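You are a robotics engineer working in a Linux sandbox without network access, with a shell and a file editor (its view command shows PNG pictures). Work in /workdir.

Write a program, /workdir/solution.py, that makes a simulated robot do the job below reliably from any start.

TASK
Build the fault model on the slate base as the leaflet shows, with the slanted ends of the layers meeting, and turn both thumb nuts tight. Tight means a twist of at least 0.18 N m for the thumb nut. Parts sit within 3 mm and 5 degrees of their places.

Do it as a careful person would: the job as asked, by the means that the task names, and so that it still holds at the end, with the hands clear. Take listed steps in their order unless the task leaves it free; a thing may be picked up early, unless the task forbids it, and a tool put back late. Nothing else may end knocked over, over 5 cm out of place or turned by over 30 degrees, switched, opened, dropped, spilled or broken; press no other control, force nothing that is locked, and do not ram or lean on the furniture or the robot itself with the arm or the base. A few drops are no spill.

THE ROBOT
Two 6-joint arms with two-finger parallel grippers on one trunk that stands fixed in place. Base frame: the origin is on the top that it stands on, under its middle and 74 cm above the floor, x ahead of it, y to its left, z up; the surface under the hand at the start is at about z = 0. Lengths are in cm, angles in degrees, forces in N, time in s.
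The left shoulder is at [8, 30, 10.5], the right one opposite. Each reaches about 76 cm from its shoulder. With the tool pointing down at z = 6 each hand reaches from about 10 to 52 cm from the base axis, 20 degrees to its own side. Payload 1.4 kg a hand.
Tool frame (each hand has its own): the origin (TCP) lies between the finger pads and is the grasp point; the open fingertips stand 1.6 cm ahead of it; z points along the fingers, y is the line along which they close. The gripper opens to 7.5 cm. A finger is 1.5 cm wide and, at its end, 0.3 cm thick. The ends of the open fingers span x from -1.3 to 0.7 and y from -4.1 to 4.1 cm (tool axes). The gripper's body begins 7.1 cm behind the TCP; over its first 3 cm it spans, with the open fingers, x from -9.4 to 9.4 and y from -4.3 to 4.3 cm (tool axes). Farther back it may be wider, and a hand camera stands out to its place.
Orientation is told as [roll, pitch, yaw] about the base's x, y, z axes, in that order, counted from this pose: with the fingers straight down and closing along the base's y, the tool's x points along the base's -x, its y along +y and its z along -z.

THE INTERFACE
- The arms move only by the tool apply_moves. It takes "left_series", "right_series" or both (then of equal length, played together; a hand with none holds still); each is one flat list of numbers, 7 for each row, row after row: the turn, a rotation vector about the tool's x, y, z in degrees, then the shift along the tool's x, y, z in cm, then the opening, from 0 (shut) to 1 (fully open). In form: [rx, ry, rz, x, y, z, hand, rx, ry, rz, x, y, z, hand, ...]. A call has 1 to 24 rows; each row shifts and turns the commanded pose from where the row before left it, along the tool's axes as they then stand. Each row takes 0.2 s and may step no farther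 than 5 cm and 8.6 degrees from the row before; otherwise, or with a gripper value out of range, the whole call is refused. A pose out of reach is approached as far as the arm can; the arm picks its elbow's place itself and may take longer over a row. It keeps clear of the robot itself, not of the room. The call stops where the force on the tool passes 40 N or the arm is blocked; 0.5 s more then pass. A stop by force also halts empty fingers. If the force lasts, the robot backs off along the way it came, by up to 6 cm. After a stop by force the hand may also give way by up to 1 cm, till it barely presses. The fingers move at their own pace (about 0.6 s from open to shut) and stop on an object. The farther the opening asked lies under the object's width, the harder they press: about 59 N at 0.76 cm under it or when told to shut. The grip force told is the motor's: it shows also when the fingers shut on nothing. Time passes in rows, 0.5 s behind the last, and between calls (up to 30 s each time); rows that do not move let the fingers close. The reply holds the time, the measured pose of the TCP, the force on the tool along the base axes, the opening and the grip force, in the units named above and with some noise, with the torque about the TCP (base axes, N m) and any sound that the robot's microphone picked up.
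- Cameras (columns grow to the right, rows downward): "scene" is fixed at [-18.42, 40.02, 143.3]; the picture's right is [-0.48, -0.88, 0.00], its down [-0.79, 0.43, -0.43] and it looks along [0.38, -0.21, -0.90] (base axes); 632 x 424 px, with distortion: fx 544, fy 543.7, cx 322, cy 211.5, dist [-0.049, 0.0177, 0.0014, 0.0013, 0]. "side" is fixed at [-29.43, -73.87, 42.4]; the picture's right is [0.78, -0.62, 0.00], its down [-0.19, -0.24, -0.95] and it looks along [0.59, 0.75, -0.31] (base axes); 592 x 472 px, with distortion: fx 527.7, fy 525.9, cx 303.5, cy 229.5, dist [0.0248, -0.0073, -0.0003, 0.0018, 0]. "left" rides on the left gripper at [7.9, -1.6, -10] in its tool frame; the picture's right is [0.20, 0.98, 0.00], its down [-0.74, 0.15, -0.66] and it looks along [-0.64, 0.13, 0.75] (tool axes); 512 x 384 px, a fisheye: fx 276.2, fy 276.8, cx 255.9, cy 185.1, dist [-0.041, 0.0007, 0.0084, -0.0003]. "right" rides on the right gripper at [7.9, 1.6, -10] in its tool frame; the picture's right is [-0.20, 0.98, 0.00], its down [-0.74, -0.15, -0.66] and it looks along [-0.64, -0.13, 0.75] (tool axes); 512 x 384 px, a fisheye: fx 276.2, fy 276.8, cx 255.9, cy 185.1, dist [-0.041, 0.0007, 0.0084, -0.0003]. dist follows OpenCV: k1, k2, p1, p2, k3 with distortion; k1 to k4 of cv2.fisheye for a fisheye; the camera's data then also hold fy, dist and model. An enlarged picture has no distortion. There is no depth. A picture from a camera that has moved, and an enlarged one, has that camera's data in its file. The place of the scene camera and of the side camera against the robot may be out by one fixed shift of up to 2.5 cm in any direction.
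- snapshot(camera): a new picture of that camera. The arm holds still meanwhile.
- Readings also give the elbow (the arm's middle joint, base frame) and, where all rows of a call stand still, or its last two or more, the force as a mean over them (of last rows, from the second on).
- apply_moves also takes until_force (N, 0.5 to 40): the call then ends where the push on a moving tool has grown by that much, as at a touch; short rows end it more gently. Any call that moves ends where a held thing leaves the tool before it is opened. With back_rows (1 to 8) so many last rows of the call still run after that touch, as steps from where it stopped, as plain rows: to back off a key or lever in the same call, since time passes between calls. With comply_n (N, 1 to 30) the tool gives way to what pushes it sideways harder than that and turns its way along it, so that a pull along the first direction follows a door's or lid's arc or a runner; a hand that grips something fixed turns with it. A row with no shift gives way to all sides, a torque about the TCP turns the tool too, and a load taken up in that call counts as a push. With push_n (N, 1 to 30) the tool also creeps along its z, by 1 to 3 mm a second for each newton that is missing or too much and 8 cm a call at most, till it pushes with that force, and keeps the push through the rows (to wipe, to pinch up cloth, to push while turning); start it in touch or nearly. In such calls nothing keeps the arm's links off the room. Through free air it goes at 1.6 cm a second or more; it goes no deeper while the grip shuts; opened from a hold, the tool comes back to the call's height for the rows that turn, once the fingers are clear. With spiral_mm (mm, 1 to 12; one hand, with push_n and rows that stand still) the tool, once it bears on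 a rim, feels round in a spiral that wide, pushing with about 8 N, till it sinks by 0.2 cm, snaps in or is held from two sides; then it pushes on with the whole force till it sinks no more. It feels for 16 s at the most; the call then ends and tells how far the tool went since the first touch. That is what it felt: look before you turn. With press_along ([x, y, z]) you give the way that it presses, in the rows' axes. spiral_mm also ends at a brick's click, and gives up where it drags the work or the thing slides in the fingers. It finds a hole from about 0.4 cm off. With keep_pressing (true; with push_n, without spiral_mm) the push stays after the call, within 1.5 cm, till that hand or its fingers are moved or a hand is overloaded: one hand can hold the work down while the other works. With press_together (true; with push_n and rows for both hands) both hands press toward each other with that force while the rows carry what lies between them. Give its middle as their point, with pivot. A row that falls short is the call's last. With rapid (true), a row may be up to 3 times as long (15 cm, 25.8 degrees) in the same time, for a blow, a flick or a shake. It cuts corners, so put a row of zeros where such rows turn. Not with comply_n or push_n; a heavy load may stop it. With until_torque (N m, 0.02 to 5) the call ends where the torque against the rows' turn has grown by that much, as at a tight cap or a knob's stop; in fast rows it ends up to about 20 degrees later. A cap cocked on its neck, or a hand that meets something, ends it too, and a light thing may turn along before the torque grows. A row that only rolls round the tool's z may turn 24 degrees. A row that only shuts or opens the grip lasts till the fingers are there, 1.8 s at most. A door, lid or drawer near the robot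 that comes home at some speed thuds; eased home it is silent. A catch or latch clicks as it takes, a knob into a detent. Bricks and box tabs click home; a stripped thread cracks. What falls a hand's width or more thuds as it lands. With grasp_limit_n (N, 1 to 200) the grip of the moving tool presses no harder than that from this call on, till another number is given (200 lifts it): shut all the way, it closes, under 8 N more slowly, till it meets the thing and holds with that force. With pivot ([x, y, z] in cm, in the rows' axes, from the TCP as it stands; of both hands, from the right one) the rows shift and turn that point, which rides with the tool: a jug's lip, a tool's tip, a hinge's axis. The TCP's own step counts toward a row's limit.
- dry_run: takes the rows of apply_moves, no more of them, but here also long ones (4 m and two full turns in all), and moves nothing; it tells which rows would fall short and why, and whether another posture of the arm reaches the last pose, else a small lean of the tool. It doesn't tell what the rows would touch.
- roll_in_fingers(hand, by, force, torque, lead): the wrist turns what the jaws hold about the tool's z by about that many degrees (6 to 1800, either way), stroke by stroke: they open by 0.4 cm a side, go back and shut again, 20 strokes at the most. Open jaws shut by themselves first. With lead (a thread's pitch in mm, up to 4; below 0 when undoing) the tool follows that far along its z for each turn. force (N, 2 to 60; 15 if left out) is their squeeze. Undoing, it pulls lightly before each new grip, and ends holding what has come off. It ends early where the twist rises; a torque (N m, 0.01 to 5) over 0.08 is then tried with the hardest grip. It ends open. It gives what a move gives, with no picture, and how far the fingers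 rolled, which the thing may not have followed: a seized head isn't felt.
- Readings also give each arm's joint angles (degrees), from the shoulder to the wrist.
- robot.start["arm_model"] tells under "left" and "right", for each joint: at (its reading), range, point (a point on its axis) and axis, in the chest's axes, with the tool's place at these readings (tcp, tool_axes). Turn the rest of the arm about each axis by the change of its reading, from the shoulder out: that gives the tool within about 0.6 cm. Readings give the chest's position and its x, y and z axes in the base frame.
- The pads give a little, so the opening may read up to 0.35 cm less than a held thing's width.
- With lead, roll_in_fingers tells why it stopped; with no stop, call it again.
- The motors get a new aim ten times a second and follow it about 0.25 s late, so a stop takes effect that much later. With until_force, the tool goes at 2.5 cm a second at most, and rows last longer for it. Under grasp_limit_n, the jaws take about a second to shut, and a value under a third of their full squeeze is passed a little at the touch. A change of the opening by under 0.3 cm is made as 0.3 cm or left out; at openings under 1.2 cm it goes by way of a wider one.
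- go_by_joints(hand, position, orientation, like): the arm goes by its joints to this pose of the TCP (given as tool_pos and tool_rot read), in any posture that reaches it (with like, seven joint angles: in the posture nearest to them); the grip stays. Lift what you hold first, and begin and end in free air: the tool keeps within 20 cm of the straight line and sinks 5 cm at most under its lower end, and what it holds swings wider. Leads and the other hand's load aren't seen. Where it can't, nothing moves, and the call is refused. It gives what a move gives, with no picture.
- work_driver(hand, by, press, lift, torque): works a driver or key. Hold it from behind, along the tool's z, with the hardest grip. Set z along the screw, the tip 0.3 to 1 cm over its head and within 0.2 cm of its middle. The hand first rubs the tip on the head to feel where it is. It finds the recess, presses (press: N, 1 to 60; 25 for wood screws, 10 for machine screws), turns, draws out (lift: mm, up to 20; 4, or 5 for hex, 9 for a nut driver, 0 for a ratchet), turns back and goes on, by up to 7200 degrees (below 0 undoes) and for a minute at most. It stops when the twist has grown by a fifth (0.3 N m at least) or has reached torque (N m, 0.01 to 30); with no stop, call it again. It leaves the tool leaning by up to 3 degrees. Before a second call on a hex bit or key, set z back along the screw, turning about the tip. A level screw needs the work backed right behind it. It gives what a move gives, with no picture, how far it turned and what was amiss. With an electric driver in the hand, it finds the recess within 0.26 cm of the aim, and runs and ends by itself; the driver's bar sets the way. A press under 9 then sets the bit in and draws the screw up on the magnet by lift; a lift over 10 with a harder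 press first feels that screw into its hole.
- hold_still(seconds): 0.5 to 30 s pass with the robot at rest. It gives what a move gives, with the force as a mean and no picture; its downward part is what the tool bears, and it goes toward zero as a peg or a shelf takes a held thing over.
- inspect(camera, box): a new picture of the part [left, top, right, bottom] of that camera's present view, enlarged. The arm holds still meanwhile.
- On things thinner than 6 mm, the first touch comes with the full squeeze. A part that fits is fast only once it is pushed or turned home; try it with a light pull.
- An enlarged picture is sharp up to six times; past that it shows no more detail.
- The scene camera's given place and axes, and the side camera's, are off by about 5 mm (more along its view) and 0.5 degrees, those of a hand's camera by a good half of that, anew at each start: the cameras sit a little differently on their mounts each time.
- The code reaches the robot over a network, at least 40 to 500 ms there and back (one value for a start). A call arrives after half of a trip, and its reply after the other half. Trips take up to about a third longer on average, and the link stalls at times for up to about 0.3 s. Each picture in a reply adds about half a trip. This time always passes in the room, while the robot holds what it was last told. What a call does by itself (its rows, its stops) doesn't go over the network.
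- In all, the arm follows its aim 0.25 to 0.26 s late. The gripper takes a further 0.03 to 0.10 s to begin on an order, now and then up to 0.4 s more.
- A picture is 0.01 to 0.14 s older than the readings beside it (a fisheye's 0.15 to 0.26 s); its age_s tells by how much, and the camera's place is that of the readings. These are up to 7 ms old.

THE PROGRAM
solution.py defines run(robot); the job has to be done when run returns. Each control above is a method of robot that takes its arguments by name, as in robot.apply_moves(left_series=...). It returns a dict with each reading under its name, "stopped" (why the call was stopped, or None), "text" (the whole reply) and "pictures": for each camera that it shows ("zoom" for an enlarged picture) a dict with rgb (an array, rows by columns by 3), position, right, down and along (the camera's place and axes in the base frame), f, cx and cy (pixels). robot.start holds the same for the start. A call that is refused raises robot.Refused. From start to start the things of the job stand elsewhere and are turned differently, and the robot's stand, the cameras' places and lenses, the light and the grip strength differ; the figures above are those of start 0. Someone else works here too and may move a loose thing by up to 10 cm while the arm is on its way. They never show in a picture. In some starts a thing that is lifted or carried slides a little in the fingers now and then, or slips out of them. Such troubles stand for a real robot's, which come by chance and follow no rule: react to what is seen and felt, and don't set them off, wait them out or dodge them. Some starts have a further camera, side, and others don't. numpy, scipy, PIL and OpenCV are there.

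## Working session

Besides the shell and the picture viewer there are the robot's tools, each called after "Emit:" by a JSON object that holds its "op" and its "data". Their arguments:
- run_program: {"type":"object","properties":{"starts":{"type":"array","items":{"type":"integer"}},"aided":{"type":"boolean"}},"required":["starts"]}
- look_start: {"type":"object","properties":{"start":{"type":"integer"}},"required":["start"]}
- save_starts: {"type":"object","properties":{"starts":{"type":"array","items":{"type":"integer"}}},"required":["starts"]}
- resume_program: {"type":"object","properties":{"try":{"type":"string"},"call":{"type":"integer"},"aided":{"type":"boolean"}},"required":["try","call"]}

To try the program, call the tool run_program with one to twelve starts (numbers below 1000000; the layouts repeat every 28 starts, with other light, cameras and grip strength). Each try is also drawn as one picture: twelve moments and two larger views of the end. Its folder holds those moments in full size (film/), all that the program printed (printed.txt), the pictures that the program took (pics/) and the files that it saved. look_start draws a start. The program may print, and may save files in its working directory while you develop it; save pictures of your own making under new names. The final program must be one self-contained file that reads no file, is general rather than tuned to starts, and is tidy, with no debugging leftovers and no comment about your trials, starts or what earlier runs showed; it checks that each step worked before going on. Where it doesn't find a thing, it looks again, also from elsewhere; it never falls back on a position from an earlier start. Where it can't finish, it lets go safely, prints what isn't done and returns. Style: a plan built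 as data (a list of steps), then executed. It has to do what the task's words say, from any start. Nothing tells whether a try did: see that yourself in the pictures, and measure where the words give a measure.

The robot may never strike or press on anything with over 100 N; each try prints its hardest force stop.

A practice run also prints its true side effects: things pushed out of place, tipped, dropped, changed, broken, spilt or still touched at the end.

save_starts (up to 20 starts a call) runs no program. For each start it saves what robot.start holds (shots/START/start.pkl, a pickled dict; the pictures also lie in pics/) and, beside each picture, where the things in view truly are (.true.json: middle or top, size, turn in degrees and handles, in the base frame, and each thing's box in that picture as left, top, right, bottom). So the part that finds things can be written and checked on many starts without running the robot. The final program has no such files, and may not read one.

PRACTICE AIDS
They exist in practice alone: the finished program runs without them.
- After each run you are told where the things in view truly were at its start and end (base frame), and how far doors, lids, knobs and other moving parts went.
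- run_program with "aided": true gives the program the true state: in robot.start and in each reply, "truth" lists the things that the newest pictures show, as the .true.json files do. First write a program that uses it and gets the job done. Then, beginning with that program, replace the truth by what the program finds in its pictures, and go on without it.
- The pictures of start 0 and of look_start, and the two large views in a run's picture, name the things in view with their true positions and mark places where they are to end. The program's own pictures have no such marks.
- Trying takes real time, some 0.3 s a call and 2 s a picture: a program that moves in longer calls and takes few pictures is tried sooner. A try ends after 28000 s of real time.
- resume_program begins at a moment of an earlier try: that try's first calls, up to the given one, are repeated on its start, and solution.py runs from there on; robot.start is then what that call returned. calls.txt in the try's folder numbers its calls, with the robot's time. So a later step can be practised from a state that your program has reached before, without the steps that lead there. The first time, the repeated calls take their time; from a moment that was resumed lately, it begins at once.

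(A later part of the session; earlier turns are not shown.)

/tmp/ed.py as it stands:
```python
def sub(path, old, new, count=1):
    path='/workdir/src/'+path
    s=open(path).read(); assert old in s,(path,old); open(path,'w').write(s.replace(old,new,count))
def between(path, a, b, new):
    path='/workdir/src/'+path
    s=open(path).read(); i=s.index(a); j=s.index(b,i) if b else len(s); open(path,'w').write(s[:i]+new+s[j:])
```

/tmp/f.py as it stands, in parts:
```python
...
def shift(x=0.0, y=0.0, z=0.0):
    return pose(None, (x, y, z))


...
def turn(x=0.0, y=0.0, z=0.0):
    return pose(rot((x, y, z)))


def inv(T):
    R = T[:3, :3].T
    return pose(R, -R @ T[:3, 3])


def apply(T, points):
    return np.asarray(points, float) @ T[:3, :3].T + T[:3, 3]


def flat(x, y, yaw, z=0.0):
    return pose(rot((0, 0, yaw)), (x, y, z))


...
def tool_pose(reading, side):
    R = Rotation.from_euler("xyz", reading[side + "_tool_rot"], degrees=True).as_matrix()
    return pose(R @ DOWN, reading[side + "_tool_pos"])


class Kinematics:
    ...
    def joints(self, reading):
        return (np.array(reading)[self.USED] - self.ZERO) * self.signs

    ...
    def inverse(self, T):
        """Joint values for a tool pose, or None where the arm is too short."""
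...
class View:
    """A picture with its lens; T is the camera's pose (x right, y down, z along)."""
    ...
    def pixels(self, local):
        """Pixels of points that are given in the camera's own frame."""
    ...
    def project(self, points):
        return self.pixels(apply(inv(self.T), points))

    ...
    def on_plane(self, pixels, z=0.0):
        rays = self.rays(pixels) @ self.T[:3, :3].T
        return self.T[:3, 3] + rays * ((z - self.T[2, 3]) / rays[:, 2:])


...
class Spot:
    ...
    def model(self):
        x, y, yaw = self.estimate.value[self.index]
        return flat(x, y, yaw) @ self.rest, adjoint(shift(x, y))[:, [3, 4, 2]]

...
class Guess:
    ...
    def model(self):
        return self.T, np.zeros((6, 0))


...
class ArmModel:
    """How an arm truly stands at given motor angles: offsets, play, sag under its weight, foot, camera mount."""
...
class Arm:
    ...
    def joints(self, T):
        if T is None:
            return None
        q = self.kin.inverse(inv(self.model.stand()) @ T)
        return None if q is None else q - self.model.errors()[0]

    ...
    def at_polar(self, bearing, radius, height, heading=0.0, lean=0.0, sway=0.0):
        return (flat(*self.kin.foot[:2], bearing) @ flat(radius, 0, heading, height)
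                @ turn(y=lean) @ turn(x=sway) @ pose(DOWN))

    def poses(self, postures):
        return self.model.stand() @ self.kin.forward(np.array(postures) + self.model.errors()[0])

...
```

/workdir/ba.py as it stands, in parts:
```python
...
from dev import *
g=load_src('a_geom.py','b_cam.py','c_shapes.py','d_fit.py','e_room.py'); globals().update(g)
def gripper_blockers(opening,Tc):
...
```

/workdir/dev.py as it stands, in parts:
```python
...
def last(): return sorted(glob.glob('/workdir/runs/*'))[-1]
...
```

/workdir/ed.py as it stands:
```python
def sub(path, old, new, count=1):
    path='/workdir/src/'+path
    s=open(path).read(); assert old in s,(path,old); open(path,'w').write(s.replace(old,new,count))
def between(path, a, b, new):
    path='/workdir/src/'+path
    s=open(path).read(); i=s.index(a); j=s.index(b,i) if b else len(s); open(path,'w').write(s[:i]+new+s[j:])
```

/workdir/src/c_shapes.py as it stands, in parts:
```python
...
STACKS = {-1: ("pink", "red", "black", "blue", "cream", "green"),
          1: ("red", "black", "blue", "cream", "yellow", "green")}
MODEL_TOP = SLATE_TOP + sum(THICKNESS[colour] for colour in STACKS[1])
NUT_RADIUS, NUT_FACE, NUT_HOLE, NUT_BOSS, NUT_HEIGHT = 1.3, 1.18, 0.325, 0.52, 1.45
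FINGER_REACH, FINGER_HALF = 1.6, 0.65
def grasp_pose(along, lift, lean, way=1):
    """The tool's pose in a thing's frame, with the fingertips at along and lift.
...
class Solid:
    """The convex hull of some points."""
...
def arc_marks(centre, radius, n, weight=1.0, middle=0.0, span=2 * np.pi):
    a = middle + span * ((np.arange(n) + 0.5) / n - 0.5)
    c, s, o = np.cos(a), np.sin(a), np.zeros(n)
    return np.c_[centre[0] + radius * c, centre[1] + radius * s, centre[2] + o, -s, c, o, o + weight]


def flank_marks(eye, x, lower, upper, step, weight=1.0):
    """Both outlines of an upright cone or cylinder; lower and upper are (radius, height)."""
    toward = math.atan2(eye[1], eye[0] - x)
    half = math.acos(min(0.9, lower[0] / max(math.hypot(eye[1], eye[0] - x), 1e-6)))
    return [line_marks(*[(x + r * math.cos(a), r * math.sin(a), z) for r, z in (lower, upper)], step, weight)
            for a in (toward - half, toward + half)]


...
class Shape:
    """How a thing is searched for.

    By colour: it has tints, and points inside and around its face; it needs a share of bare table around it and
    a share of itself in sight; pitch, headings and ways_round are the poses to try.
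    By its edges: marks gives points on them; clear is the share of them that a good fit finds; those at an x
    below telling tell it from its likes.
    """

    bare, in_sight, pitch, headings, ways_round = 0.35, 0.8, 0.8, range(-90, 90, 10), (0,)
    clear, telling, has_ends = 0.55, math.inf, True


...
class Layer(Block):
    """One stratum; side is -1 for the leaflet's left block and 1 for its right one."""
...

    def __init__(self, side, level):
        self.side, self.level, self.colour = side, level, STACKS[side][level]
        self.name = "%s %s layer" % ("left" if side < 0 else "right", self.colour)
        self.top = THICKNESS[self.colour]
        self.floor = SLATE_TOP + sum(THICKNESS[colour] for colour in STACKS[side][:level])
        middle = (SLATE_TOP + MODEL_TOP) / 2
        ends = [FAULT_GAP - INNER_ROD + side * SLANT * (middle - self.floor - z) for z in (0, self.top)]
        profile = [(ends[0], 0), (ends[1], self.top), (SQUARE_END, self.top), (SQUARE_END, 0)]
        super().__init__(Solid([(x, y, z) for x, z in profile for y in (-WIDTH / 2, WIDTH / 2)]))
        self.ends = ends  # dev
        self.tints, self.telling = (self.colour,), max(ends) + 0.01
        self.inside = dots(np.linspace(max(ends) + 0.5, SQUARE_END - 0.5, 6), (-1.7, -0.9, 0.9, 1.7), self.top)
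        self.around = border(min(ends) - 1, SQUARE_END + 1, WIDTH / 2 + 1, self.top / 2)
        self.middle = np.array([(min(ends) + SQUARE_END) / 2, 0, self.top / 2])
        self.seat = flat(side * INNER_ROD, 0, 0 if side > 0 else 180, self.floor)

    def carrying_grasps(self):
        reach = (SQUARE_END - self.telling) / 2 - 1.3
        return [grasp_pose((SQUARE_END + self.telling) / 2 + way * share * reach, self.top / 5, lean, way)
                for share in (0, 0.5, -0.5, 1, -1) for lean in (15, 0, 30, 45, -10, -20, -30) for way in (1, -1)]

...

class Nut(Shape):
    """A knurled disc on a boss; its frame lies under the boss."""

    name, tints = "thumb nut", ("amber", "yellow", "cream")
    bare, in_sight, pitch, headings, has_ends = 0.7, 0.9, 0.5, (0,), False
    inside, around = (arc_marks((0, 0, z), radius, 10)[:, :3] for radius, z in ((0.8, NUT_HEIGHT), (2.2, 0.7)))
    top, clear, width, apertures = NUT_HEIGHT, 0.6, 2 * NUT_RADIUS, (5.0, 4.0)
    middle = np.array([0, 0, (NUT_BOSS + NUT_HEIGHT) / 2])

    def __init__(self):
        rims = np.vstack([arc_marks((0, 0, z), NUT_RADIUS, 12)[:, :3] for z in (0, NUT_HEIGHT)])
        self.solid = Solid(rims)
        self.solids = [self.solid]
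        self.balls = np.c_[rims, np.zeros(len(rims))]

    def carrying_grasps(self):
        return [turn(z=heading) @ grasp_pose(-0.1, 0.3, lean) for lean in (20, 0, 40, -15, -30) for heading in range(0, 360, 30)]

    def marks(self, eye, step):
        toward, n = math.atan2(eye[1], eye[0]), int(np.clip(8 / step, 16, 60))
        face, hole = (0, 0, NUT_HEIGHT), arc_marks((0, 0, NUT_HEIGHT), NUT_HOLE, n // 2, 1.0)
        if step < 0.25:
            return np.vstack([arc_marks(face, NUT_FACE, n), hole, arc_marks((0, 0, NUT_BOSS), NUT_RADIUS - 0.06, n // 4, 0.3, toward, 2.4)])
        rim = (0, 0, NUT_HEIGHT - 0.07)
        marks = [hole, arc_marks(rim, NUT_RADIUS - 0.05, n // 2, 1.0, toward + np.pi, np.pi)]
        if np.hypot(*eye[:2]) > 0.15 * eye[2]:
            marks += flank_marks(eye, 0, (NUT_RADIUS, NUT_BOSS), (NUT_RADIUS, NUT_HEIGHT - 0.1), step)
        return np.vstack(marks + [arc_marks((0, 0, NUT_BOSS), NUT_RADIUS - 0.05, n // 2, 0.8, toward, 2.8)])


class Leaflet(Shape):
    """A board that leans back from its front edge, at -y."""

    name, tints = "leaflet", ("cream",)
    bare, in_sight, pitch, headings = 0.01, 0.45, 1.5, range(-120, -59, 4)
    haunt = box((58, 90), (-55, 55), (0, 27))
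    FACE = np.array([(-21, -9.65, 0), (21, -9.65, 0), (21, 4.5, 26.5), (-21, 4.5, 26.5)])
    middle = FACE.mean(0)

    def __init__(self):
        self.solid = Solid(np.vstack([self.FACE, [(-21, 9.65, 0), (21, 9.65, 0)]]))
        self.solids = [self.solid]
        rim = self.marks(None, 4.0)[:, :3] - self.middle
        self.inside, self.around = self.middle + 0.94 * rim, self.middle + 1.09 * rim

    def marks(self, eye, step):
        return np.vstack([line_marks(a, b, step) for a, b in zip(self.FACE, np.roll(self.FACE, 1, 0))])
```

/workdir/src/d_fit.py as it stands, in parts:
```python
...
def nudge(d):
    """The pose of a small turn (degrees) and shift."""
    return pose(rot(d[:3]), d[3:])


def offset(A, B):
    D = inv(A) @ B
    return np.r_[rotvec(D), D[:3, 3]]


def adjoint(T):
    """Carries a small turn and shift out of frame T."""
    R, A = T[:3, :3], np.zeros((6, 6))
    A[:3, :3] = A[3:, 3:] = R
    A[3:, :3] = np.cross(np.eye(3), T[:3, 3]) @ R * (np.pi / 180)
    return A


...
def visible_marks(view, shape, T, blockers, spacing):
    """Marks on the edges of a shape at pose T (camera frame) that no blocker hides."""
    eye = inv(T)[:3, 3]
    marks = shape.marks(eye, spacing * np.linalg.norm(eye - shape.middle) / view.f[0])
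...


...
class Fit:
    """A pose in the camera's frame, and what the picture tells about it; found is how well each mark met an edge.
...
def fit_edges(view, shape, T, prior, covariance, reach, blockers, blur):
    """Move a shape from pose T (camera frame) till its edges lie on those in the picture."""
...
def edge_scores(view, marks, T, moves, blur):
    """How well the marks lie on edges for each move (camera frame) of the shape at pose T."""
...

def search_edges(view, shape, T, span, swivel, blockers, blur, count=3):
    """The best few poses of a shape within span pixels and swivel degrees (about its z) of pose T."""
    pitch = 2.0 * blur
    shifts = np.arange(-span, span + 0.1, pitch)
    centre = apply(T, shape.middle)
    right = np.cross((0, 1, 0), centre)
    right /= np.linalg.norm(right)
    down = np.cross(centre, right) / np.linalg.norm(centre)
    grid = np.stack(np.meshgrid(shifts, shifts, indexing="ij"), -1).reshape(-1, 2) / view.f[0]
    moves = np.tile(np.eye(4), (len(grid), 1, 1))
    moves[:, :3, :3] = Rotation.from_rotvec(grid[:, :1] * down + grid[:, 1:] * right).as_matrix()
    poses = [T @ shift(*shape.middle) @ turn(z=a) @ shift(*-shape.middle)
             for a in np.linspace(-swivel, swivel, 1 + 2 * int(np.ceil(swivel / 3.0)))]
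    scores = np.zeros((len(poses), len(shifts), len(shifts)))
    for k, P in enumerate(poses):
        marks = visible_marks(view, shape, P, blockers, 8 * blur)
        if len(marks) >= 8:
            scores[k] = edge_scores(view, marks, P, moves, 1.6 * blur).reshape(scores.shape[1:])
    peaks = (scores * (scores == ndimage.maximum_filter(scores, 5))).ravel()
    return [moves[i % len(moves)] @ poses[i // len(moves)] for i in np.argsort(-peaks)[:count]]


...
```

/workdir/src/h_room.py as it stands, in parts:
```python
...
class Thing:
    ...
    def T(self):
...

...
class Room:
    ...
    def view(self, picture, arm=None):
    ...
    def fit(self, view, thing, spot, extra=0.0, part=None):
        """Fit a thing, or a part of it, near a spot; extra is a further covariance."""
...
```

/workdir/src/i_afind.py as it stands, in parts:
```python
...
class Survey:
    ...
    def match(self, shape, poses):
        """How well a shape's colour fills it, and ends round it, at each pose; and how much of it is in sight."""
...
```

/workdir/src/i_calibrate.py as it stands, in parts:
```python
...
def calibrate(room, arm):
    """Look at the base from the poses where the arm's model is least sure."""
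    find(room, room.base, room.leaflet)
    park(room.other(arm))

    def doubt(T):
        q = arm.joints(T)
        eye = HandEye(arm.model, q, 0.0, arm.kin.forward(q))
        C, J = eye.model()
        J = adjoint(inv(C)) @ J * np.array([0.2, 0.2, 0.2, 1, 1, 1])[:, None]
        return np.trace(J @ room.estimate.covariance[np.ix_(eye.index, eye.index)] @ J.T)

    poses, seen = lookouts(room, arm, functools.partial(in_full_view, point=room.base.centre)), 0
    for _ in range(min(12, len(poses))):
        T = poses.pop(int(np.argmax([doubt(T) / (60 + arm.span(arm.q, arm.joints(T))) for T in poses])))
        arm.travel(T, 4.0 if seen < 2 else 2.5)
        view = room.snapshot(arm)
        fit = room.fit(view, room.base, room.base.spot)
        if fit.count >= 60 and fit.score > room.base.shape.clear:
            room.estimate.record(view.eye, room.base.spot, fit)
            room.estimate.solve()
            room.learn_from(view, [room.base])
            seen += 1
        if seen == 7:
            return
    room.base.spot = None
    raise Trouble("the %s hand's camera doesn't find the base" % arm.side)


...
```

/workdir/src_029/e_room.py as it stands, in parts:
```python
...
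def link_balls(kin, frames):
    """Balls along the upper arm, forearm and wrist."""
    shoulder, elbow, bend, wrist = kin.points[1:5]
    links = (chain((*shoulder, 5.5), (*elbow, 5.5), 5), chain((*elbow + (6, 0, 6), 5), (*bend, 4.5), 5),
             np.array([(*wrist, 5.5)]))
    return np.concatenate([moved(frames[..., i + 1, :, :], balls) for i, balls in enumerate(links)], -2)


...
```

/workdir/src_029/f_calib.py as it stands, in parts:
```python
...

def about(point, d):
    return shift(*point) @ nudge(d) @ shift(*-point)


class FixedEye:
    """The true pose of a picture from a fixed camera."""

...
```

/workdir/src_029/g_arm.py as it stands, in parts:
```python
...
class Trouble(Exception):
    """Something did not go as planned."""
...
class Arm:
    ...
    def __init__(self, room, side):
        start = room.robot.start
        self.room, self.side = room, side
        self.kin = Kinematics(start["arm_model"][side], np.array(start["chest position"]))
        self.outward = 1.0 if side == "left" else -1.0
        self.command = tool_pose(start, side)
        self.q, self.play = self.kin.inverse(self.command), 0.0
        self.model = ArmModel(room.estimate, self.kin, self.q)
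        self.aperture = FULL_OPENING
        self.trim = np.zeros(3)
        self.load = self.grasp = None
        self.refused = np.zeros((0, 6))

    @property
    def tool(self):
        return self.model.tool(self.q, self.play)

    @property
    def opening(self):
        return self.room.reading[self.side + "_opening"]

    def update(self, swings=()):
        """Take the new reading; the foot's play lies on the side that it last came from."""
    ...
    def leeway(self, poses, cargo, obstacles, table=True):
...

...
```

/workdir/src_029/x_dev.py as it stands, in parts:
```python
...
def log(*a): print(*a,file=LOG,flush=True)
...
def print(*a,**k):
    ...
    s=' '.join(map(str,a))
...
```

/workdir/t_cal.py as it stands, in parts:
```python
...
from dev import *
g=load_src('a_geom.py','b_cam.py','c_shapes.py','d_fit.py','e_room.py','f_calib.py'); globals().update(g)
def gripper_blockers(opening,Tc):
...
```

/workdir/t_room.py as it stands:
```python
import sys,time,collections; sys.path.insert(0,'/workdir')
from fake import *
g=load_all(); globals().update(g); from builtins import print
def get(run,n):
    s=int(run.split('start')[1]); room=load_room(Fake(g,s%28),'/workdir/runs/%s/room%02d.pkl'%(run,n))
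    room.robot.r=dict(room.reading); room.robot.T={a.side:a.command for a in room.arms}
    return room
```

View /tmp/a.png

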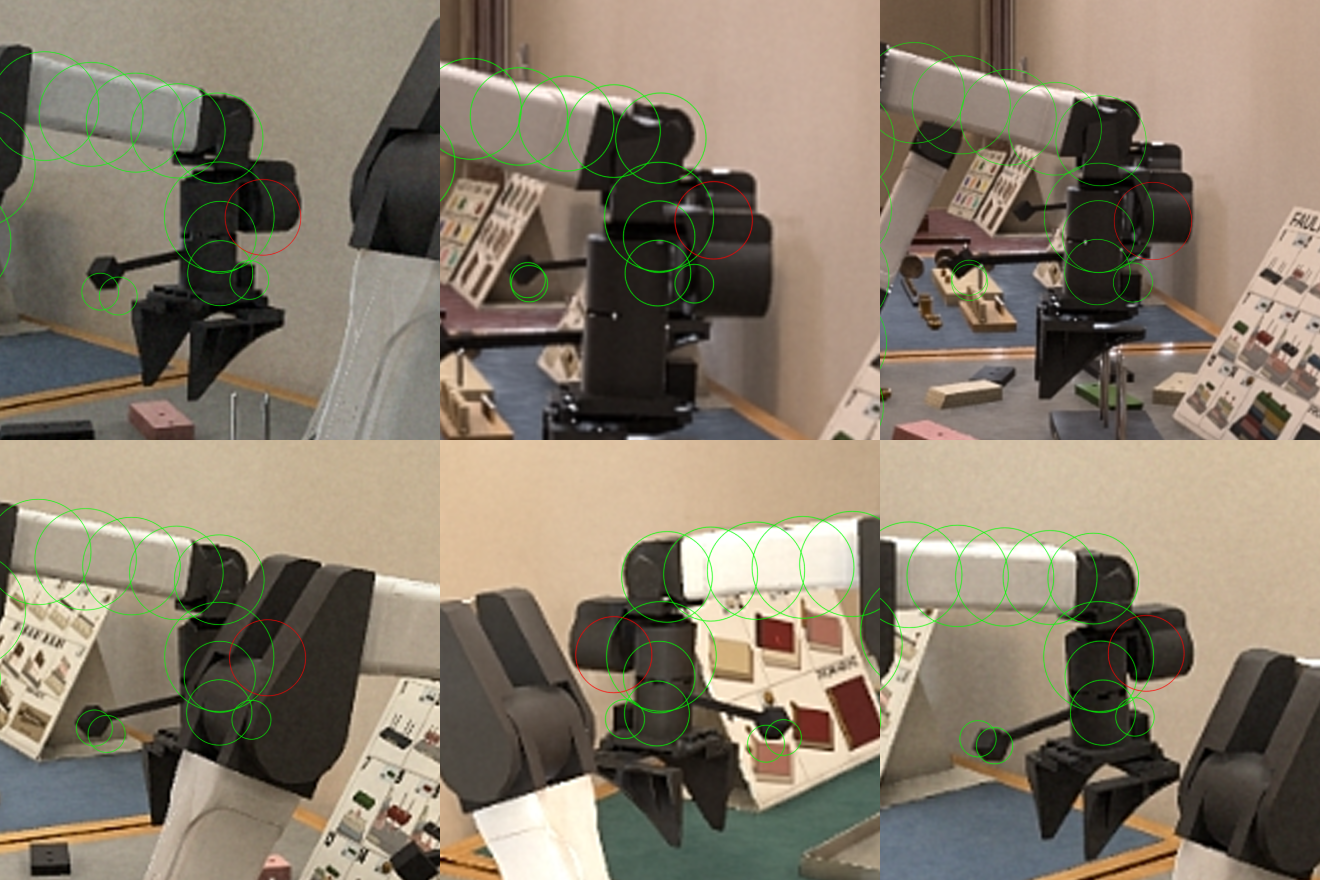

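```bash
cd /workdir && mkdir -p keep && for s in 108 111 113 115 116 118 120 131; do mkdir -p keep/030_start$s; cp -r runs/030_start$s/pics runs/030_start$s/calls.txt keep/030_start$s/; done; for s in 96 97 98 99 100 101 102 103 104 106 107 110; do mkdir -p keep/029_start$s; cp -r runs/029_start$s/pics runs/029_start$s/calls.txt keep/029_start$s/; done
python3 - <<'E'
from ed import *
sub('e_room.py','''             np.array([(*wrist, 5.5)]))''','''             np.array([(*wrist, 5.5), (*wrist + (5.7, 0, 0), 4.6)]))''')
sub('e_room.py','''"""Balls along the upper arm, forearm and wrist."""''','''"""Balls along the upper arm and forearm, and round the wrist and its motor."""''')
E
cat > t_odd.py <<'E'
exec(open('/workdir/t_room.py').read())
import re,json,glob,os
def calls(run): return {int(l.split()[0]):float(l.split()[1]) for l in open('/workdir/keep/%s/calls.txt'%run)}
def saved(run): return [(int(m[1]),float(m[2])) for l in open('/workdir/runs/%s/log.txt'%run) for m in [re.match(r'saved room(\d+).pkl t (\S+)',l)] if m]
def pics(run,t0,t1):
    c=calls(run); out=[]
    for f in glob.glob('/workdir/keep/%s/pics/*.png'%run):
        n,cam=os.path.basename(f)[:-4].split('_')
        if t0<=c.get(int(n),0)<=t1: out.append((int(n),cam,f))
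    return sorted(out)
def picture(f):
    p=json.load(open(f[:-4]+'.json')); p['rgb']=cv2.imread(f)[...,::-1].copy(); return p
def parked(room):
    for a in room.arms: a.q=a.joints(a.at_polar(95*a.outward,24,14,0,-8)); room.reading[a.side+'_opening']=7.5; a.load=None
def view_of(room,run,f,cam,last=[None]):
    p=picture(f)
    if cam=='zoom': return room.view(p,last[0])
    parked(room); arm=None
    if cam!='scene':
        arm=room.arms[cam=='right']; st=pickle.load(open('/workdir/shots/0/start.pkl','rb'))
        on=inv(tool_pose(st,cam))@View(st['pictures'][cam]).T
        arm.q=arm.kin.inverse(View(p).T@inv(on)); arm.play=0
    last[0]=arm
    return room.view(p,arm)
CASES=[(108,570,'left cream',(51.4,23.3,1.0)),(108,1216,'right yellow',(36.6,0.6,11.5)),(108,2143,'nut',(48,-5.3,.7)),(111,919,'right black',(49.8,20,1.4)),(111,1116,'right blue',(41.2,12.8,2.6)),
 (113,1047,'left cream',(25.4,9.9,1)),(115,436,'left blue',(33.4,-8.3,2.1)),(115,2125,'right blue',(43.1,-1.4,3)),(116,928,'right red',(37.3,7.9,3)),(120,227,'left pink',(27,27.1,2.4)),(120,666,'left red',(41.9,5.7,3.1)),(120,799,'left black',(32.5,27.1,2.9)),
 (131,151,'left pink',(51.8,3.3,2)),(131,577,'left red',(36.3,1.6,11.2)),(116,720,'left cream',(37.2,34.3,1)),(116,2066,'right yellow',(23.8,15.5,1.2))]
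def tile(ims,cols,size):
    ims=[cv2.resize(i,size,interpolation=cv2.INTER_AREA if i.shape[1]>size[0] else cv2.INTER_CUBIC) for i in ims]
    while len(ims)%cols: ims.append(ims[0]*0)
    cv2.imwrite('/tmp/a.png',np.vstack([np.hstack(ims[k:k+cols]) for k in range(0,len(ims),cols)])[...,::-1])
E
cat > /tmp/t3.py <<'E'
exec(open('/workdir/t_odd.py').read())
ims=[]
for s,t,name,c in CASES:
    run='030_start%d'%s; n=[k for k,u in saved(run) if u>=t-1][0]; room=get(run,n)
    f=[p for p in pics(run,t,t+100) if p[1]=='scene'][0]
    v=view_of(room,run,f[2],'scene'); p=v.project(np.array(c)).astype(int)
    ims.append(cv2.getRectSubPix(v.rgb,(100,100),(int(p[0]),int(p[1]))))
tile(ims,4,(300,300))
E
python3 /tmp/t3.py
```

```text
Traceback (most recent call last):
  File "/tmp/t3.py", line 5, in <module>
    f=[p for p in pics(run,t,t+100) if p[1]=='scene'][0]
      ~~~~~~~~~~~~~~~~~~~~~~~~~~~~~~~~~~~~~~~~~~~~~~~^^^
IndexError: list index out of range
```

View /tmp/a.png

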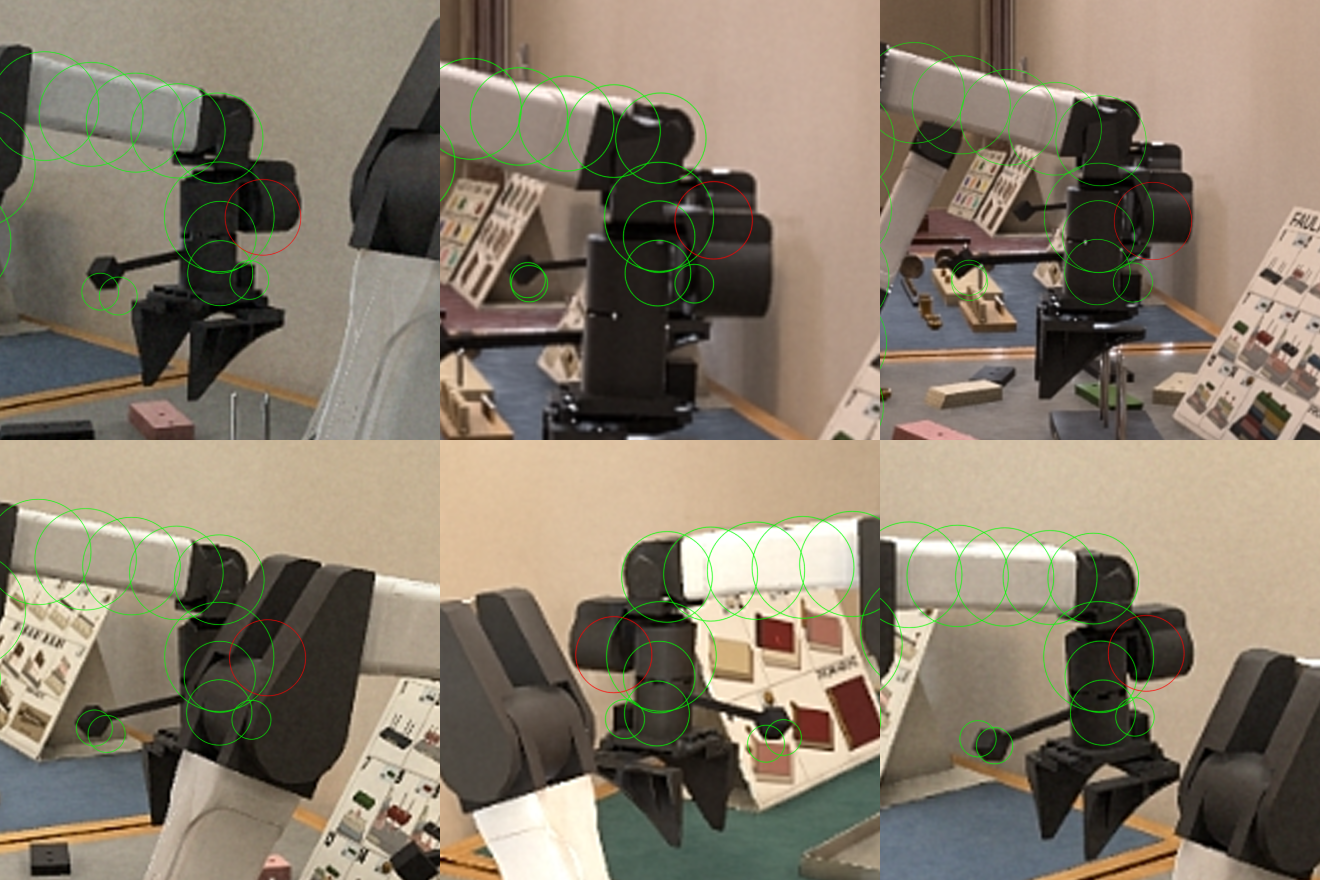

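```bash
cd /workdir && for s in 108 111 113 115 116 118 120 131; do echo $s $(ls keep/030_start$s/pics/*.png | wc -l) $(ls keep/030_start$s/pics | sort -n | tail -1) $(tail -1 keep/030_start$s/calls.txt) $(grep -c -E "snapshot|inspect" keep/030_start$s/calls.txt); done; head -30 keep/030_start113/calls.txt | tr '\n' ';'; ls keep/030_start113/pics | grep png | sort -n | head -40 | tr '\n' ' '
```

```text
108 333 1361_scene.png 1319 2438.9 s hold_still 329
111 637 1398_zoom.png 1355 1778.0 s inspect 633
113 383 892_zoom.png 853 1367.6 s inspect 379
115 691 1357_zoom.png 1320 2159.5 s inspect 687
116 715 1821_scene.png 1782 2853.2 s apply_moves 711
118 476 961_zoom.png 919 1616.7 s inspect 472
120 1016 1521_zoom.png 1488 2029.2 s inspect 1012
131 957 1474_zoom.png 1443 1926.7 s inspect 953
1 1.5 s apply_moves;2 3.0 s apply_moves;3 8.7 s apply_moves;4 10.0 s apply_moves;5 15.8 s apply_moves;6 16.7 s apply_moves;7 16.9 s snapshot;8 17.4 s inspect;9 18.5 s inspect;10 19.0 s inspect;11 19.8 s inspect;12 20.9 s inspect;13 22.2 s inspect;14 23.6 s inspect;15 24.9 s inspect;16 26.1 s inspect;17 27.6 s inspect;18 28.9 s inspect;19 30.1 s inspect;20 31.4 s inspect;21 32.5 s inspect;22 33.3 s inspect;23 33.8 s inspect;24 35.3 s hold_still;25 41.5 s apply_moves;26 42.7 s apply_moves;27 43.9 s hold_still;28 44.1 s snapshot;29 46.2 s apply_moves;30 47.5 s hold_still;000_left.png 000_right.png 000_scene.png 000_side.png 009_scene.png 010_zoom.png 011_zoom.png 012_zoom.png 013_zoom.png 014_zoom.png 015_zoom.png 017_zoom.png 018_zoom.png 019_zoom.png 020_zoom.png 022_zoom.png 023_zoom.png 024_zoom.png 025_zoom.png 026_zoom.png 028_zoom.png 034_left.png 038_left.png 041_left.png 045_left.png 048_left.png 052_left.png 056_left.png 064_right.png 068_right.png 071_right.png 075_right.png 078_right.png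 082_right.png 086_right.png 091_right.png 094_right.png 098_scene.png 101_right.png 102_zoom.png 
```

```bash
cd /workdir && python3 - <<'E'
s=open('t_odd.py').read()
i=s.index('def pics'); j=s.index('def picture')
s=s[:i]+'''def pics(run,t0,t1):
    ts=[float(l.split()[1]) for l in open('/workdir/keep/%s/calls.txt'%run) if 'snapshot' in l or 'inspect' in l]
    fs=sorted((int(n),cam,f) for f in glob.glob('/workdir/keep/%s/pics/*.png'%run) for n,cam in [os.path.basename(f)[:-4].split('_')] if int(n))
    return [f for f,t in zip(fs,ts) if t0<=t<=t1]
'''+s[j:]
open('t_odd.py','w').write(s)
E
python3 /tmp/t3.py
```

```text
(no output)
```

View /tmp/a.png

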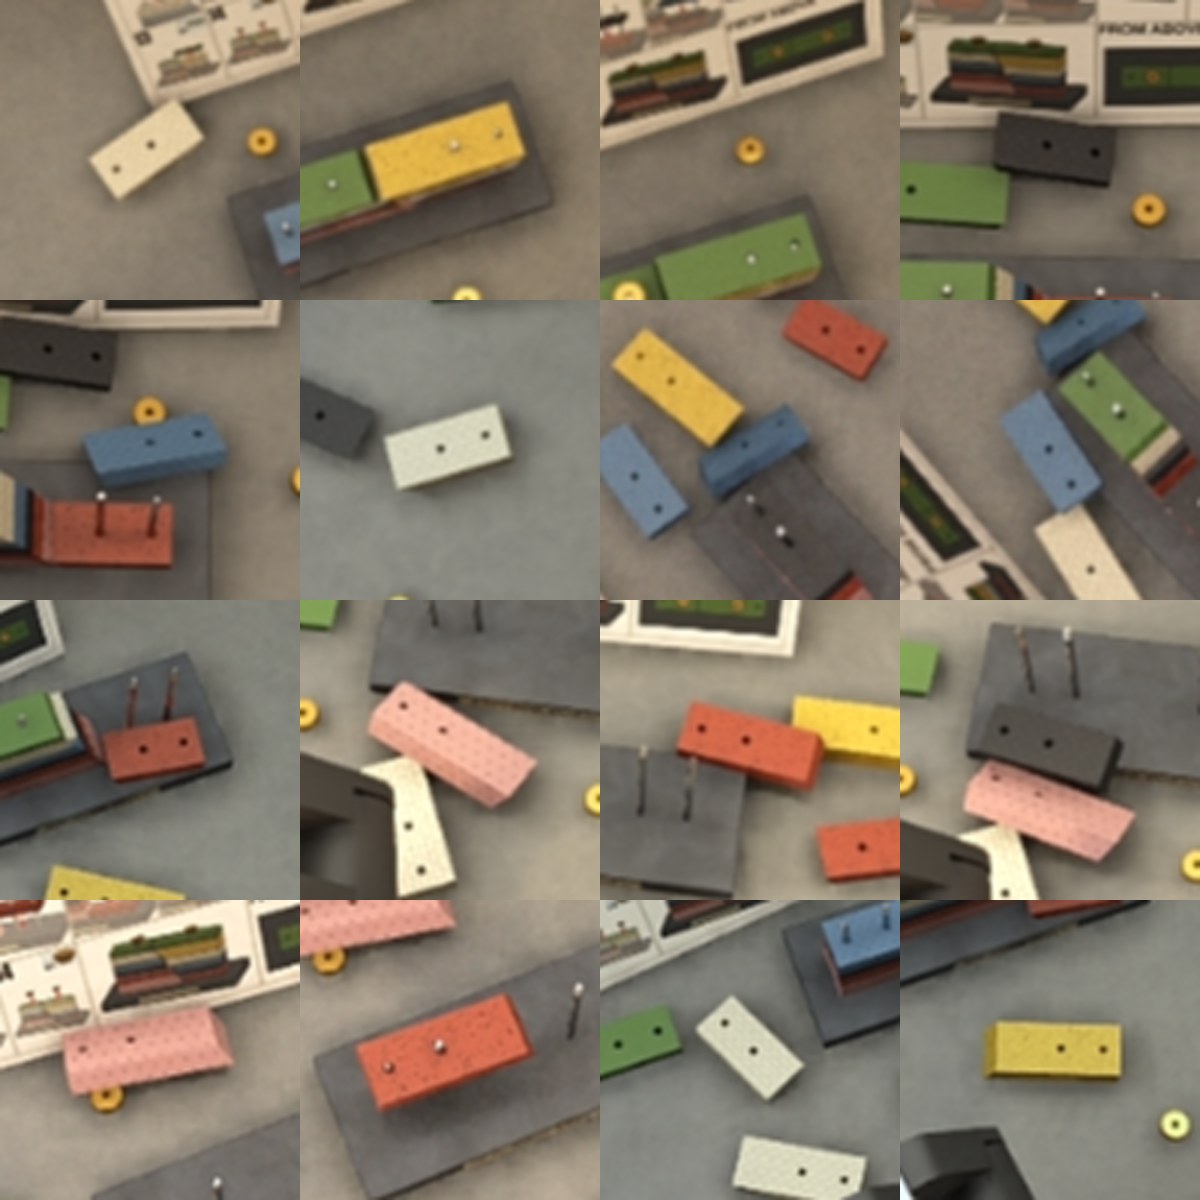

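```bash
cd /workdir && cat > /tmp/t4.py <<'E'
exec(open('/workdir/t_odd.py').read())
ps=pics('030_start108',2100,2235); print([(n,c) for n,c,f in ps])
ps=[p for p in ps if p[1]!='scene'][:12]
tile([picture(f)['rgb'] for n,c,f in ps],4,(330,260))
E
python3 /tmp/t4.py; grep -n -A32 "DROP thumb" runs/030_start108/log.txt | cut -c1-150
```

```text
[(1184, 'scene'), (1185, 'zoom'), (1189, 'left'), (1200, 'left'), (1208, 'scene'), (1209, 'zoom'), (1210, 'scene'), (1211, 'scene'), (1215, 'right'), (1223, 'right'), (1226, 'right'), (1227, 'scene'), (1239, 'left'), (1246, 'left'), (1249, 'left'), (1251, 'left'), (1252, 'zoom')]
758:DROP thumb nut [41.48  2.58 17.12] rel [ 2.6   4.58 17.12]
759-PRINT Trouble with the step to screw the right thumb nut tight: the left arm was stopped: the held thing left the tool
760-TROUBLE 2142.6 the left arm was stopped: the held thing left the tool
761-saved room31.pkl t 2144.0
762-== screw the right thumb nut tight 1 2144.0 real 3574
763-PRINT The thumb nut has left the fingers.
764-    candidate thumb nut 1.0 [48. -5.] 0
765-      fit 155 scene thumb nut 0.68 92
766-    identify thumb nut 0.68/0.233
767-   missing ['right yellow layer', 'right green layer']
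768-LANDED thumb nut [([48.0, -5.3, 0.7], -60.0, 180), ([37.6, 10.7, 13.1], -158.0, 0)] found True
769-  bring thumb nut right final 4.0 8.0 [47.99 -5.2   0.98] 0 -> [48.  0.] -25
770-      fit 156 right thumb nut 0.6 43
771-      fit 156 right slate base 0.74 152
772-      fit 157 right thumb nut 0.59 49
773-   in hand [ 1.25  0.11  0.01 -0.12 -0.01  0.06] opening 2.51
774-      fit 158 right slate base 0.85 76
775-      fit 159 left thumb nut 0.69 43
776-      fit 159 left slate base 0.72 115
777-      fit 160 left thumb nut 0.74 40
778-   in hand [-0.46 -4.93  0.    0.07  0.01  0.04] opening 2.51
779-      fit 161 left slate base 0.71 122
780-   base local [-0.13  0.   -0.    0.   -0.07  0.01]
781-      fit 161 left thumb nut 0.76 41
782-      fit 162 left thumb nut 0.59 99
783-      fit 162 left slate base 0.54 36
784-      fit 163 left slate base 0.52 58
785-   base local [-0.01 -0.05 -0.02  0.04 -0.01 -0.  ]
786-      fit 163 left thumb nut 0.78 39
787-      fit 164 left thumb nut 0.56 98
788-      fit 164 left slate base 0.56 36
789-   rod [36.67  0.41 13.4 ] [36.66  0.41 13.4 ] [36.67  0.43 13.4 ] swing 60 -55
790-   feel 0.9 [ 0.01 -0.04  0.94] [1.2, -0.6, 4.4]
```

View /tmp/a.png

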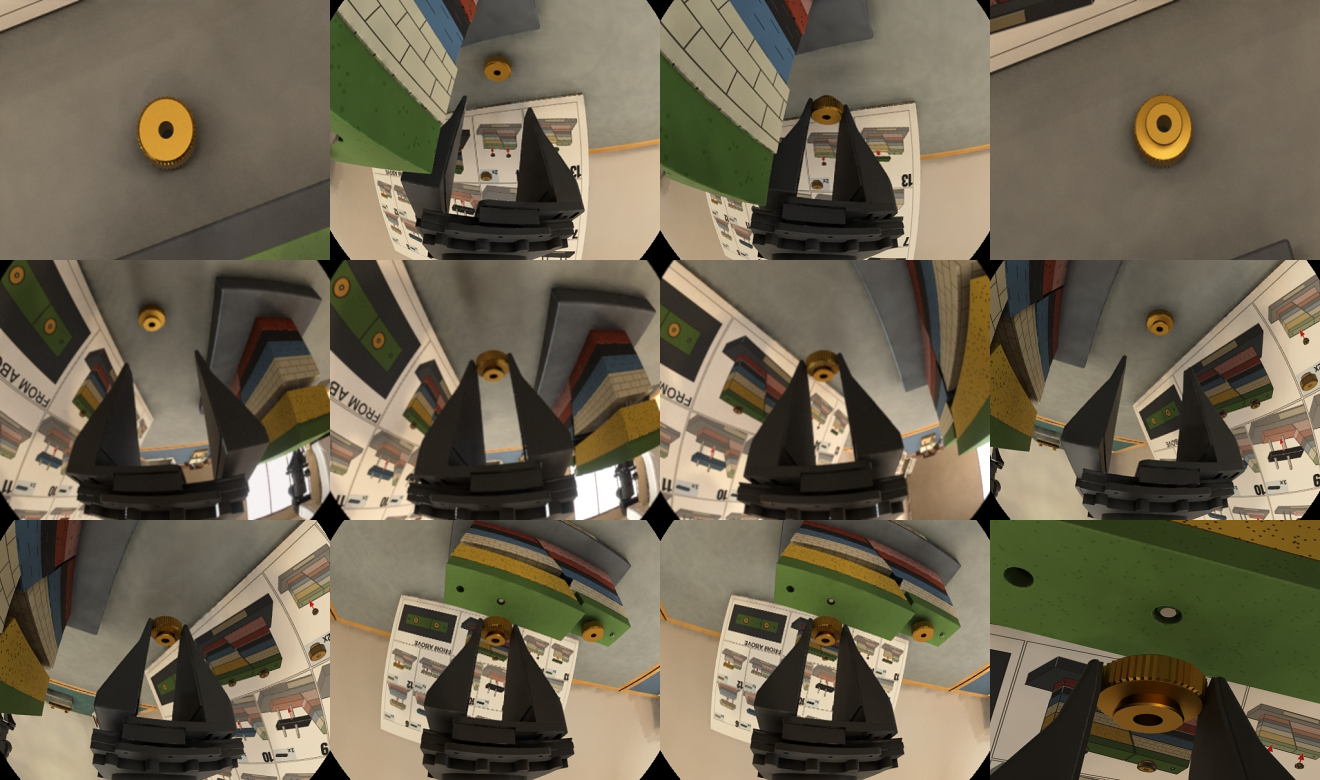

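```bash
cd /workdir && cat > t_first.py <<'E'
exec(open('/workdir/t_odd.py').read())
g['note_fit']=lambda *a:None
rng=np.random.default_rng(0); bad=0; tot=0; t0=time.time()
for d in sorted(glob.glob('/workdir/keep/0*')):
    run=os.path.basename(d); sv=dict(saved(run))
    for n,cam in ((1,'left'),(2,'right')):
        room=get(run,n); f=[p for p in pics(run,sv[n],sv[n+1]) if p[1]==cam][0]
        v=view_of(room,run,f[2],cam); e=room.estimate; idx=v.arm.model.index; v0=e.value.copy(); out=[]
        for k in range(5):
            e.value=v0.copy()
            if k: e.value[idx]+=0.6*rng.multivariate_normal(np.zeros(24),e.covariance[np.ix_(idx,idx)])
            out.append(room.fit(v,room.base,room.base.spot))
        best=max(out,key=lambda f:f.score); b=[np.linalg.norm(f.T[:3,3]-best.T[:3,3])>0.5 for f in out]; bad+=sum(b); tot+=len(b)
        if any(b) or best.score<0.75: print(run,cam,' '.join('%.2f%s'%(f.score,'*' if x else '') for f,x in zip(out,b)),best.count)
print(bad,tot,time.time()-t0)
E
python3 t_first.py
```

```text
029_start100 right 0.86 0.73* 0.86 0.59* 0.77 246
029_start101 right 0.84 0.81 0.83 0.82 0.68* 272
029_start102 left 0.74 0.81 0.80 0.76 0.75* 227
029_start106 right 0.62 0.62 0.62 0.62 0.61 251
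029_start97 left 0.87 0.80 0.87 0.85 0.68* 198
029_start97 right 0.62 0.77 0.79 0.45* 0.80 231
029_start99 left 0.82 0.51* 0.82 0.82 0.83 267
030_start118 right 0.68* 0.59* 0.86 0.59* 0.61* 294
11 200 46.94937181472778
```

```bash
cd /workdir && cp -r src src_030 && python3 - <<'E'
from ed import *
between('d_fit.py','def search_edges',None,'''def search_edges(view, shape, poses, span, blockers, blur, count=3):
    """The best few places of a shape within span pixels of some poses, which differ only in how they are turned."""
    pitch = 2.0 * blur
    shifts = np.arange(-span, span + 0.1, pitch)
    centre = apply(poses[0], shape.middle)
    right = np.cross((0, 1, 0), centre)
    right /= np.linalg.norm(right)
    down = np.cross(centre, right) / np.linalg.norm(centre)
    grid = np.stack(np.meshgrid(shifts, shifts, indexing="ij"), -1).reshape(-1, 2) / view.f[0]
    moves = np.tile(np.eye(4), (len(grid), 1, 1))
    moves[:, :3, :3] = Rotation.from_rotvec(grid[:, :1] * down + grid[:, 1:] * right).as_matrix()
    scores = np.zeros((len(poses), len(shifts), len(shifts)))
    for k, P in enumerate(poses):
        marks = visible_marks(view, shape, P, blockers, 8 * blur)
        if len(marks) >= 8:
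            scores[k] = edge_scores(view, marks, P, moves, 1.6 * blur).reshape(scores.shape[1:])
    peaks = (scores * (scores == ndimage.maximum_filter(scores, 5))).ravel()
    return [moves[i % len(moves)] @ poses[i // len(moves)] for i in np.argsort(-peaks)[:count]]


def locate(view, shape, T, covariance, blockers=()):
    """The best fit of a shape that is expected at pose T (camera frame) with the given covariance."""
    centre = apply(T, shape.middle)
    across = np.eye(3) - np.outer(centre, centre) / (centre @ centre)
    J = across @ T[:3, :3] @ adjoint(shift(*-shape.middle))[3:]
    scale = view.f[0] / np.linalg.norm(centre)
    span = 2.5 * scale * math.sqrt(np.linalg.eigvalsh(J @ covariance @ J.T)[-1])
    swivel = min(2.0 * math.sqrt(covariance[2, 2]), 15.0) if shape.has_ends else 0.0
    turns = [about(shape.middle, (0, 0, a, 0, 0, 0)) for a in np.linspace(-swivel, swivel, 1 + 2 * math.ceil(swivel / 3))]
    blur, best = view.blur, Fit(T)
    for _ in range(4):
        starts = [(best.T, 2.5 * blur), (best.T, np.clip(span, 5 * blur, 9 * blur))]
        if span > 7 * blur or swivel > 3:
            places = search_edges(view, shape, best.T @ turns, span, blockers, max(1.5 * blur, span / 24))
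            starts += [(S, 6 * blur) for S in places]
        fits = [fit_edges(view, shape, S, T, covariance, reach, blockers, blur) for S, reach in starts]
        before, best = best, max([best] + fits, key=lambda fit: fit.score)
        if span < 20 * blur or best.score > 0.9 or best.score < before.score + 0.02:
            break
    return best
''')
sub('f_calib.py','''def about(point, d):
    return shift(*point) @ nudge(d) @ shift(*-point)


''','')
sub('d_fit.py','''def offset(A, B):''','''def about(point, d):
    """A turn about a point, and a shift."""
    return shift(*point) @ nudge(d) @ shift(*-point)


def offset(A, B):''')
E
python3 t_first.py
```

```text
029_start102 left 0.80 0.81 0.80 0.79 0.75* 227
029_start106 right 0.62 0.62 0.62 0.62 0.61 251
1 200 93.33658981323242
```

```bash
cd /workdir && python3 - <<'E'
from ed import *
# calibration
sub('g_arm.py','''        self.model = ArmModel(room.estimate, self.kin, self.q)
''','''        self.model = self.new_model()
''')
sub('g_arm.py','''    @property
    def tool(self):''','''    def new_model(self):
        return ArmModel(self.room.estimate, self.kin, self.kin.inverse(tool_pose(self.room.robot.start, self.side)))

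    @property
    def tool(self):''')
sub('i_calibrate.py','''fit.score > room.base.shape.clear:''','''fit.score > 0.68:''')
sub('i_calibrate.py','''    room.base.spot = None
    raise Trouble("the %s hand's camera''','''    room.base.spot, arm.model = None, arm.new_model()
    raise Trouble("the %s hand's camera''')
# shapes
sub('c_shapes.py','''    clear, telling, has_ends = 0.55, math.inf, True
''','''    clear, telling, has_ends, upside_down = 0.55, math.inf, True, False

    def half_turn(self):
        """The frame that the shape has when it counts as turned over."""
        return shift(z=self.top) @ turn(x=180)
''')
sub('c_shapes.py','''    def __init__(self, side, level):
        self.side, self.level, self.colour = side, level, STACKS[side][level]
''','''    def __init__(self, side, level, upside_down=False):
        self.side, self.level, self.upside_down, self.colour = side, level, upside_down, STACKS[side][level]
''')
sub('c_shapes.py','''for z in (0, self.top)]
        profile =''','''for z in (0, self.top)]
        ends = ends[::-1] if upside_down else ends
        profile =''')
sub('c_shapes.py','''    def carrying_grasps(self):
        reach =''','''    def turned_over(self):
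        return Layer(self.side, self.level, not self.upside_down)

    @staticmethod
    def attitudes():
        """The ways that it may be turned after a fall, but for half turns."""
        tilts = [(roll, 0) for roll in range(-72, 91, 18)] + [(0, pitch) for pitch in (-65, -45, -30, -15, 15, 30, 45, 65, 90)]
        return [turn(z=heading) @ turn(y=pitch) @ turn(x=roll)
                for roll, pitch in tilts + list(itertools.product((-25, 25), (-18, 18))) for heading in range(0, 180, 9)]

    def carrying_grasps(self):
        reach =''')
between('c_shapes.py','class Nut(Shape)','class Leaflet','''class Nut(Shape):
    """A knurled disc on a boss; its frame lies on its underside."""

    name, tints = "thumb nut", ("amber", "yellow", "cream")
    bare, in_sight, pitch, headings, has_ends = 0.7, 0.9, 0.5, (0,), False
    inside, around = (arc_marks((0, 0, z), radius, 10)[:, :3] for radius, z in ((0.8, NUT_HEIGHT), (2.2, 0.7)))
    top, clear, width, apertures = NUT_HEIGHT, 0.6, 2 * NUT_RADIUS, (5.0, 4.0)

    def __init__(self, upside_down=False):
        self.upside_down = upside_down
        self.disc = (0, NUT_HEIGHT - NUT_BOSS) if upside_down else (NUT_BOSS, NUT_HEIGHT)
        self.middle = np.array([0, 0, np.mean(self.disc)])
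        rims = np.vstack([arc_marks((0, 0, z), NUT_RADIUS, 12, middle=np.pi / 12)[:, :3] for z in (0, NUT_HEIGHT)])
        self.solid = Solid(rims)
        self.solids = [self.solid]
        self.balls = np.c_[rims, np.zeros(len(rims))]

    def turned_over(self):
        return Nut(not self.upside_down)

    @staticmethod
    def attitudes():
        return [np.eye(4)] + [turn(z=heading) @ turn(y=tilt) for tilt in (25, 50, 90) for heading in range(0, 360, 20)]

    def carrying_grasps(self):
        return [turn(z=heading) @ grasp_pose(-0.1, 0.3, lean) for lean in (20, 0, 40, -15, -30) for heading in range(0, 360, 30)]

    def marks(self, eye, step):
        toward, n, (low, high) = math.atan2(eye[1], eye[0]), int(np.clip(8 / step, 16, 60)), self.disc
        slope = np.hypot(*eye[:2]) / max(eye[2] - NUT_HEIGHT, 1e-3)
        marks = [arc_marks((0, 0, NUT_HEIGHT), NUT_HOLE, n // 2)] if slope < 8 else []
        if step < 0.25 and slope < 3 and not self.upside_down:
            return np.vstack(marks + [arc_marks((0, 0, high), NUT_FACE, n),
                                      arc_marks((0, 0, low), NUT_RADIUS - 0.06, n // 4, 0.3, toward, 2.4)])
        rim = arc_marks((0, 0, high - 0.07), NUT_RADIUS - 0.05, n // 2, 1.0, toward + np.pi, np.pi)
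        if self.upside_down:
            over_boss = rim[:, :2] + eye[:2] / np.hypot(*eye[:2]) * min(slope * NUT_BOSS, 1.0)
            rim = rim[np.linalg.norm(over_boss, axis=1) > BOSS_RADIUS + 0.05]
            marks.append(arc_marks((0, 0, NUT_HEIGHT), BOSS_RADIUS, n * 3 // 4))
        if slope > 0.15:
            marks += flank_marks(eye, 0, (NUT_RADIUS, low), (NUT_RADIUS, high - 0.1), step)
        return np.vstack(marks + [rim, arc_marks((0, 0, low), NUT_RADIUS - 0.05, n // 2, 0.8, toward, 2.8)])


''')
sub('c_shapes.py','''NUT_RADIUS, NUT_FACE, NUT_HOLE, NUT_BOSS, NUT_HEIGHT = 1.3, 1.18, 0.325, 0.52, 1.45''','''NUT_RADIUS, NUT_FACE, NUT_HOLE, NUT_HEIGHT = 1.3, 1.18, 0.325, 1.45
NUT_BOSS, BOSS_RADIUS = 0.52, 0.8''')
E
cat > /tmp/t5.py <<'E'
exec(open('/workdir/t_odd.py').read())
room=get('030_start108',31); ims=[]
def draw(v,fit,R=None):
    px=v.pixels(apply(fit.T,fit.marks[:,:3])); c=px.mean(0); R=R or int(np.abs(px-c).max()*1.5)+4; K=400/(2*R)
    im=cv2.resize(cv2.getRectSubPix(v.rgb,(2*R,2*R),tuple(map(float,c))),(400,400),interpolation=cv2.INTER_CUBIC)
    for p,s in zip(px,fit.found): cv2.circle(im,tuple(int(x) for x in ((p-c)*K+200)),2,(0,255,0) if s>0.4 else (255,0,0),-1)
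    cv2.putText(im,'%.2f'%fit.score,(5,30),0,1,(255,255,255),2); return im
for n,cam,arm,c in ((1209,'zoom',None,(48,-5.2)),(1185,'zoom',None,None),(1215,'right',1,(48,-5.2)),(1239,'left',0,(48,0))):
    f='/workdir/keep/030_start108/pics/%d_%s.png'%(n,cam)
    v=view_of(room,None,f,cam,[None])
    if c is None: c=v.on_plane([(v.width/2,v.height/2)],1.0)[0][:2]
    for up in (0,1):
        s=Nut(up); fit=locate(v,s,inv(v.T)@flat(*c,0),leeway(1,1,1,.5,.5,.2)); print(n,up,fit.score,(v.T@fit.T)[:3,3]); ims.append(draw(v,fit))
tile(ims,4,(300,300))
E
python3 /tmp/t5.py
```

```text
1209 0 0.5904262163939432 [47.89 -5.15  0.56]
1209 1 0.7687763867494679 [48.09 -5.28 -0.03]
1185 0 0.9388654806068446 [48.06 13.52 -0.22]
1185 1 0.601278203792467 [48.18 13.51 -0.19]
1215 0 0.6890490713024008 [47.99 -5.31 -0.39]
1215 1 0.8834285171288254 [48.02 -5.16 -0.06]
1239 0 0.7682782914671104 [48.07  0.45 -0.38]
1239 1 0.9111967556875579 [48.14  0.28 -0.09]
```

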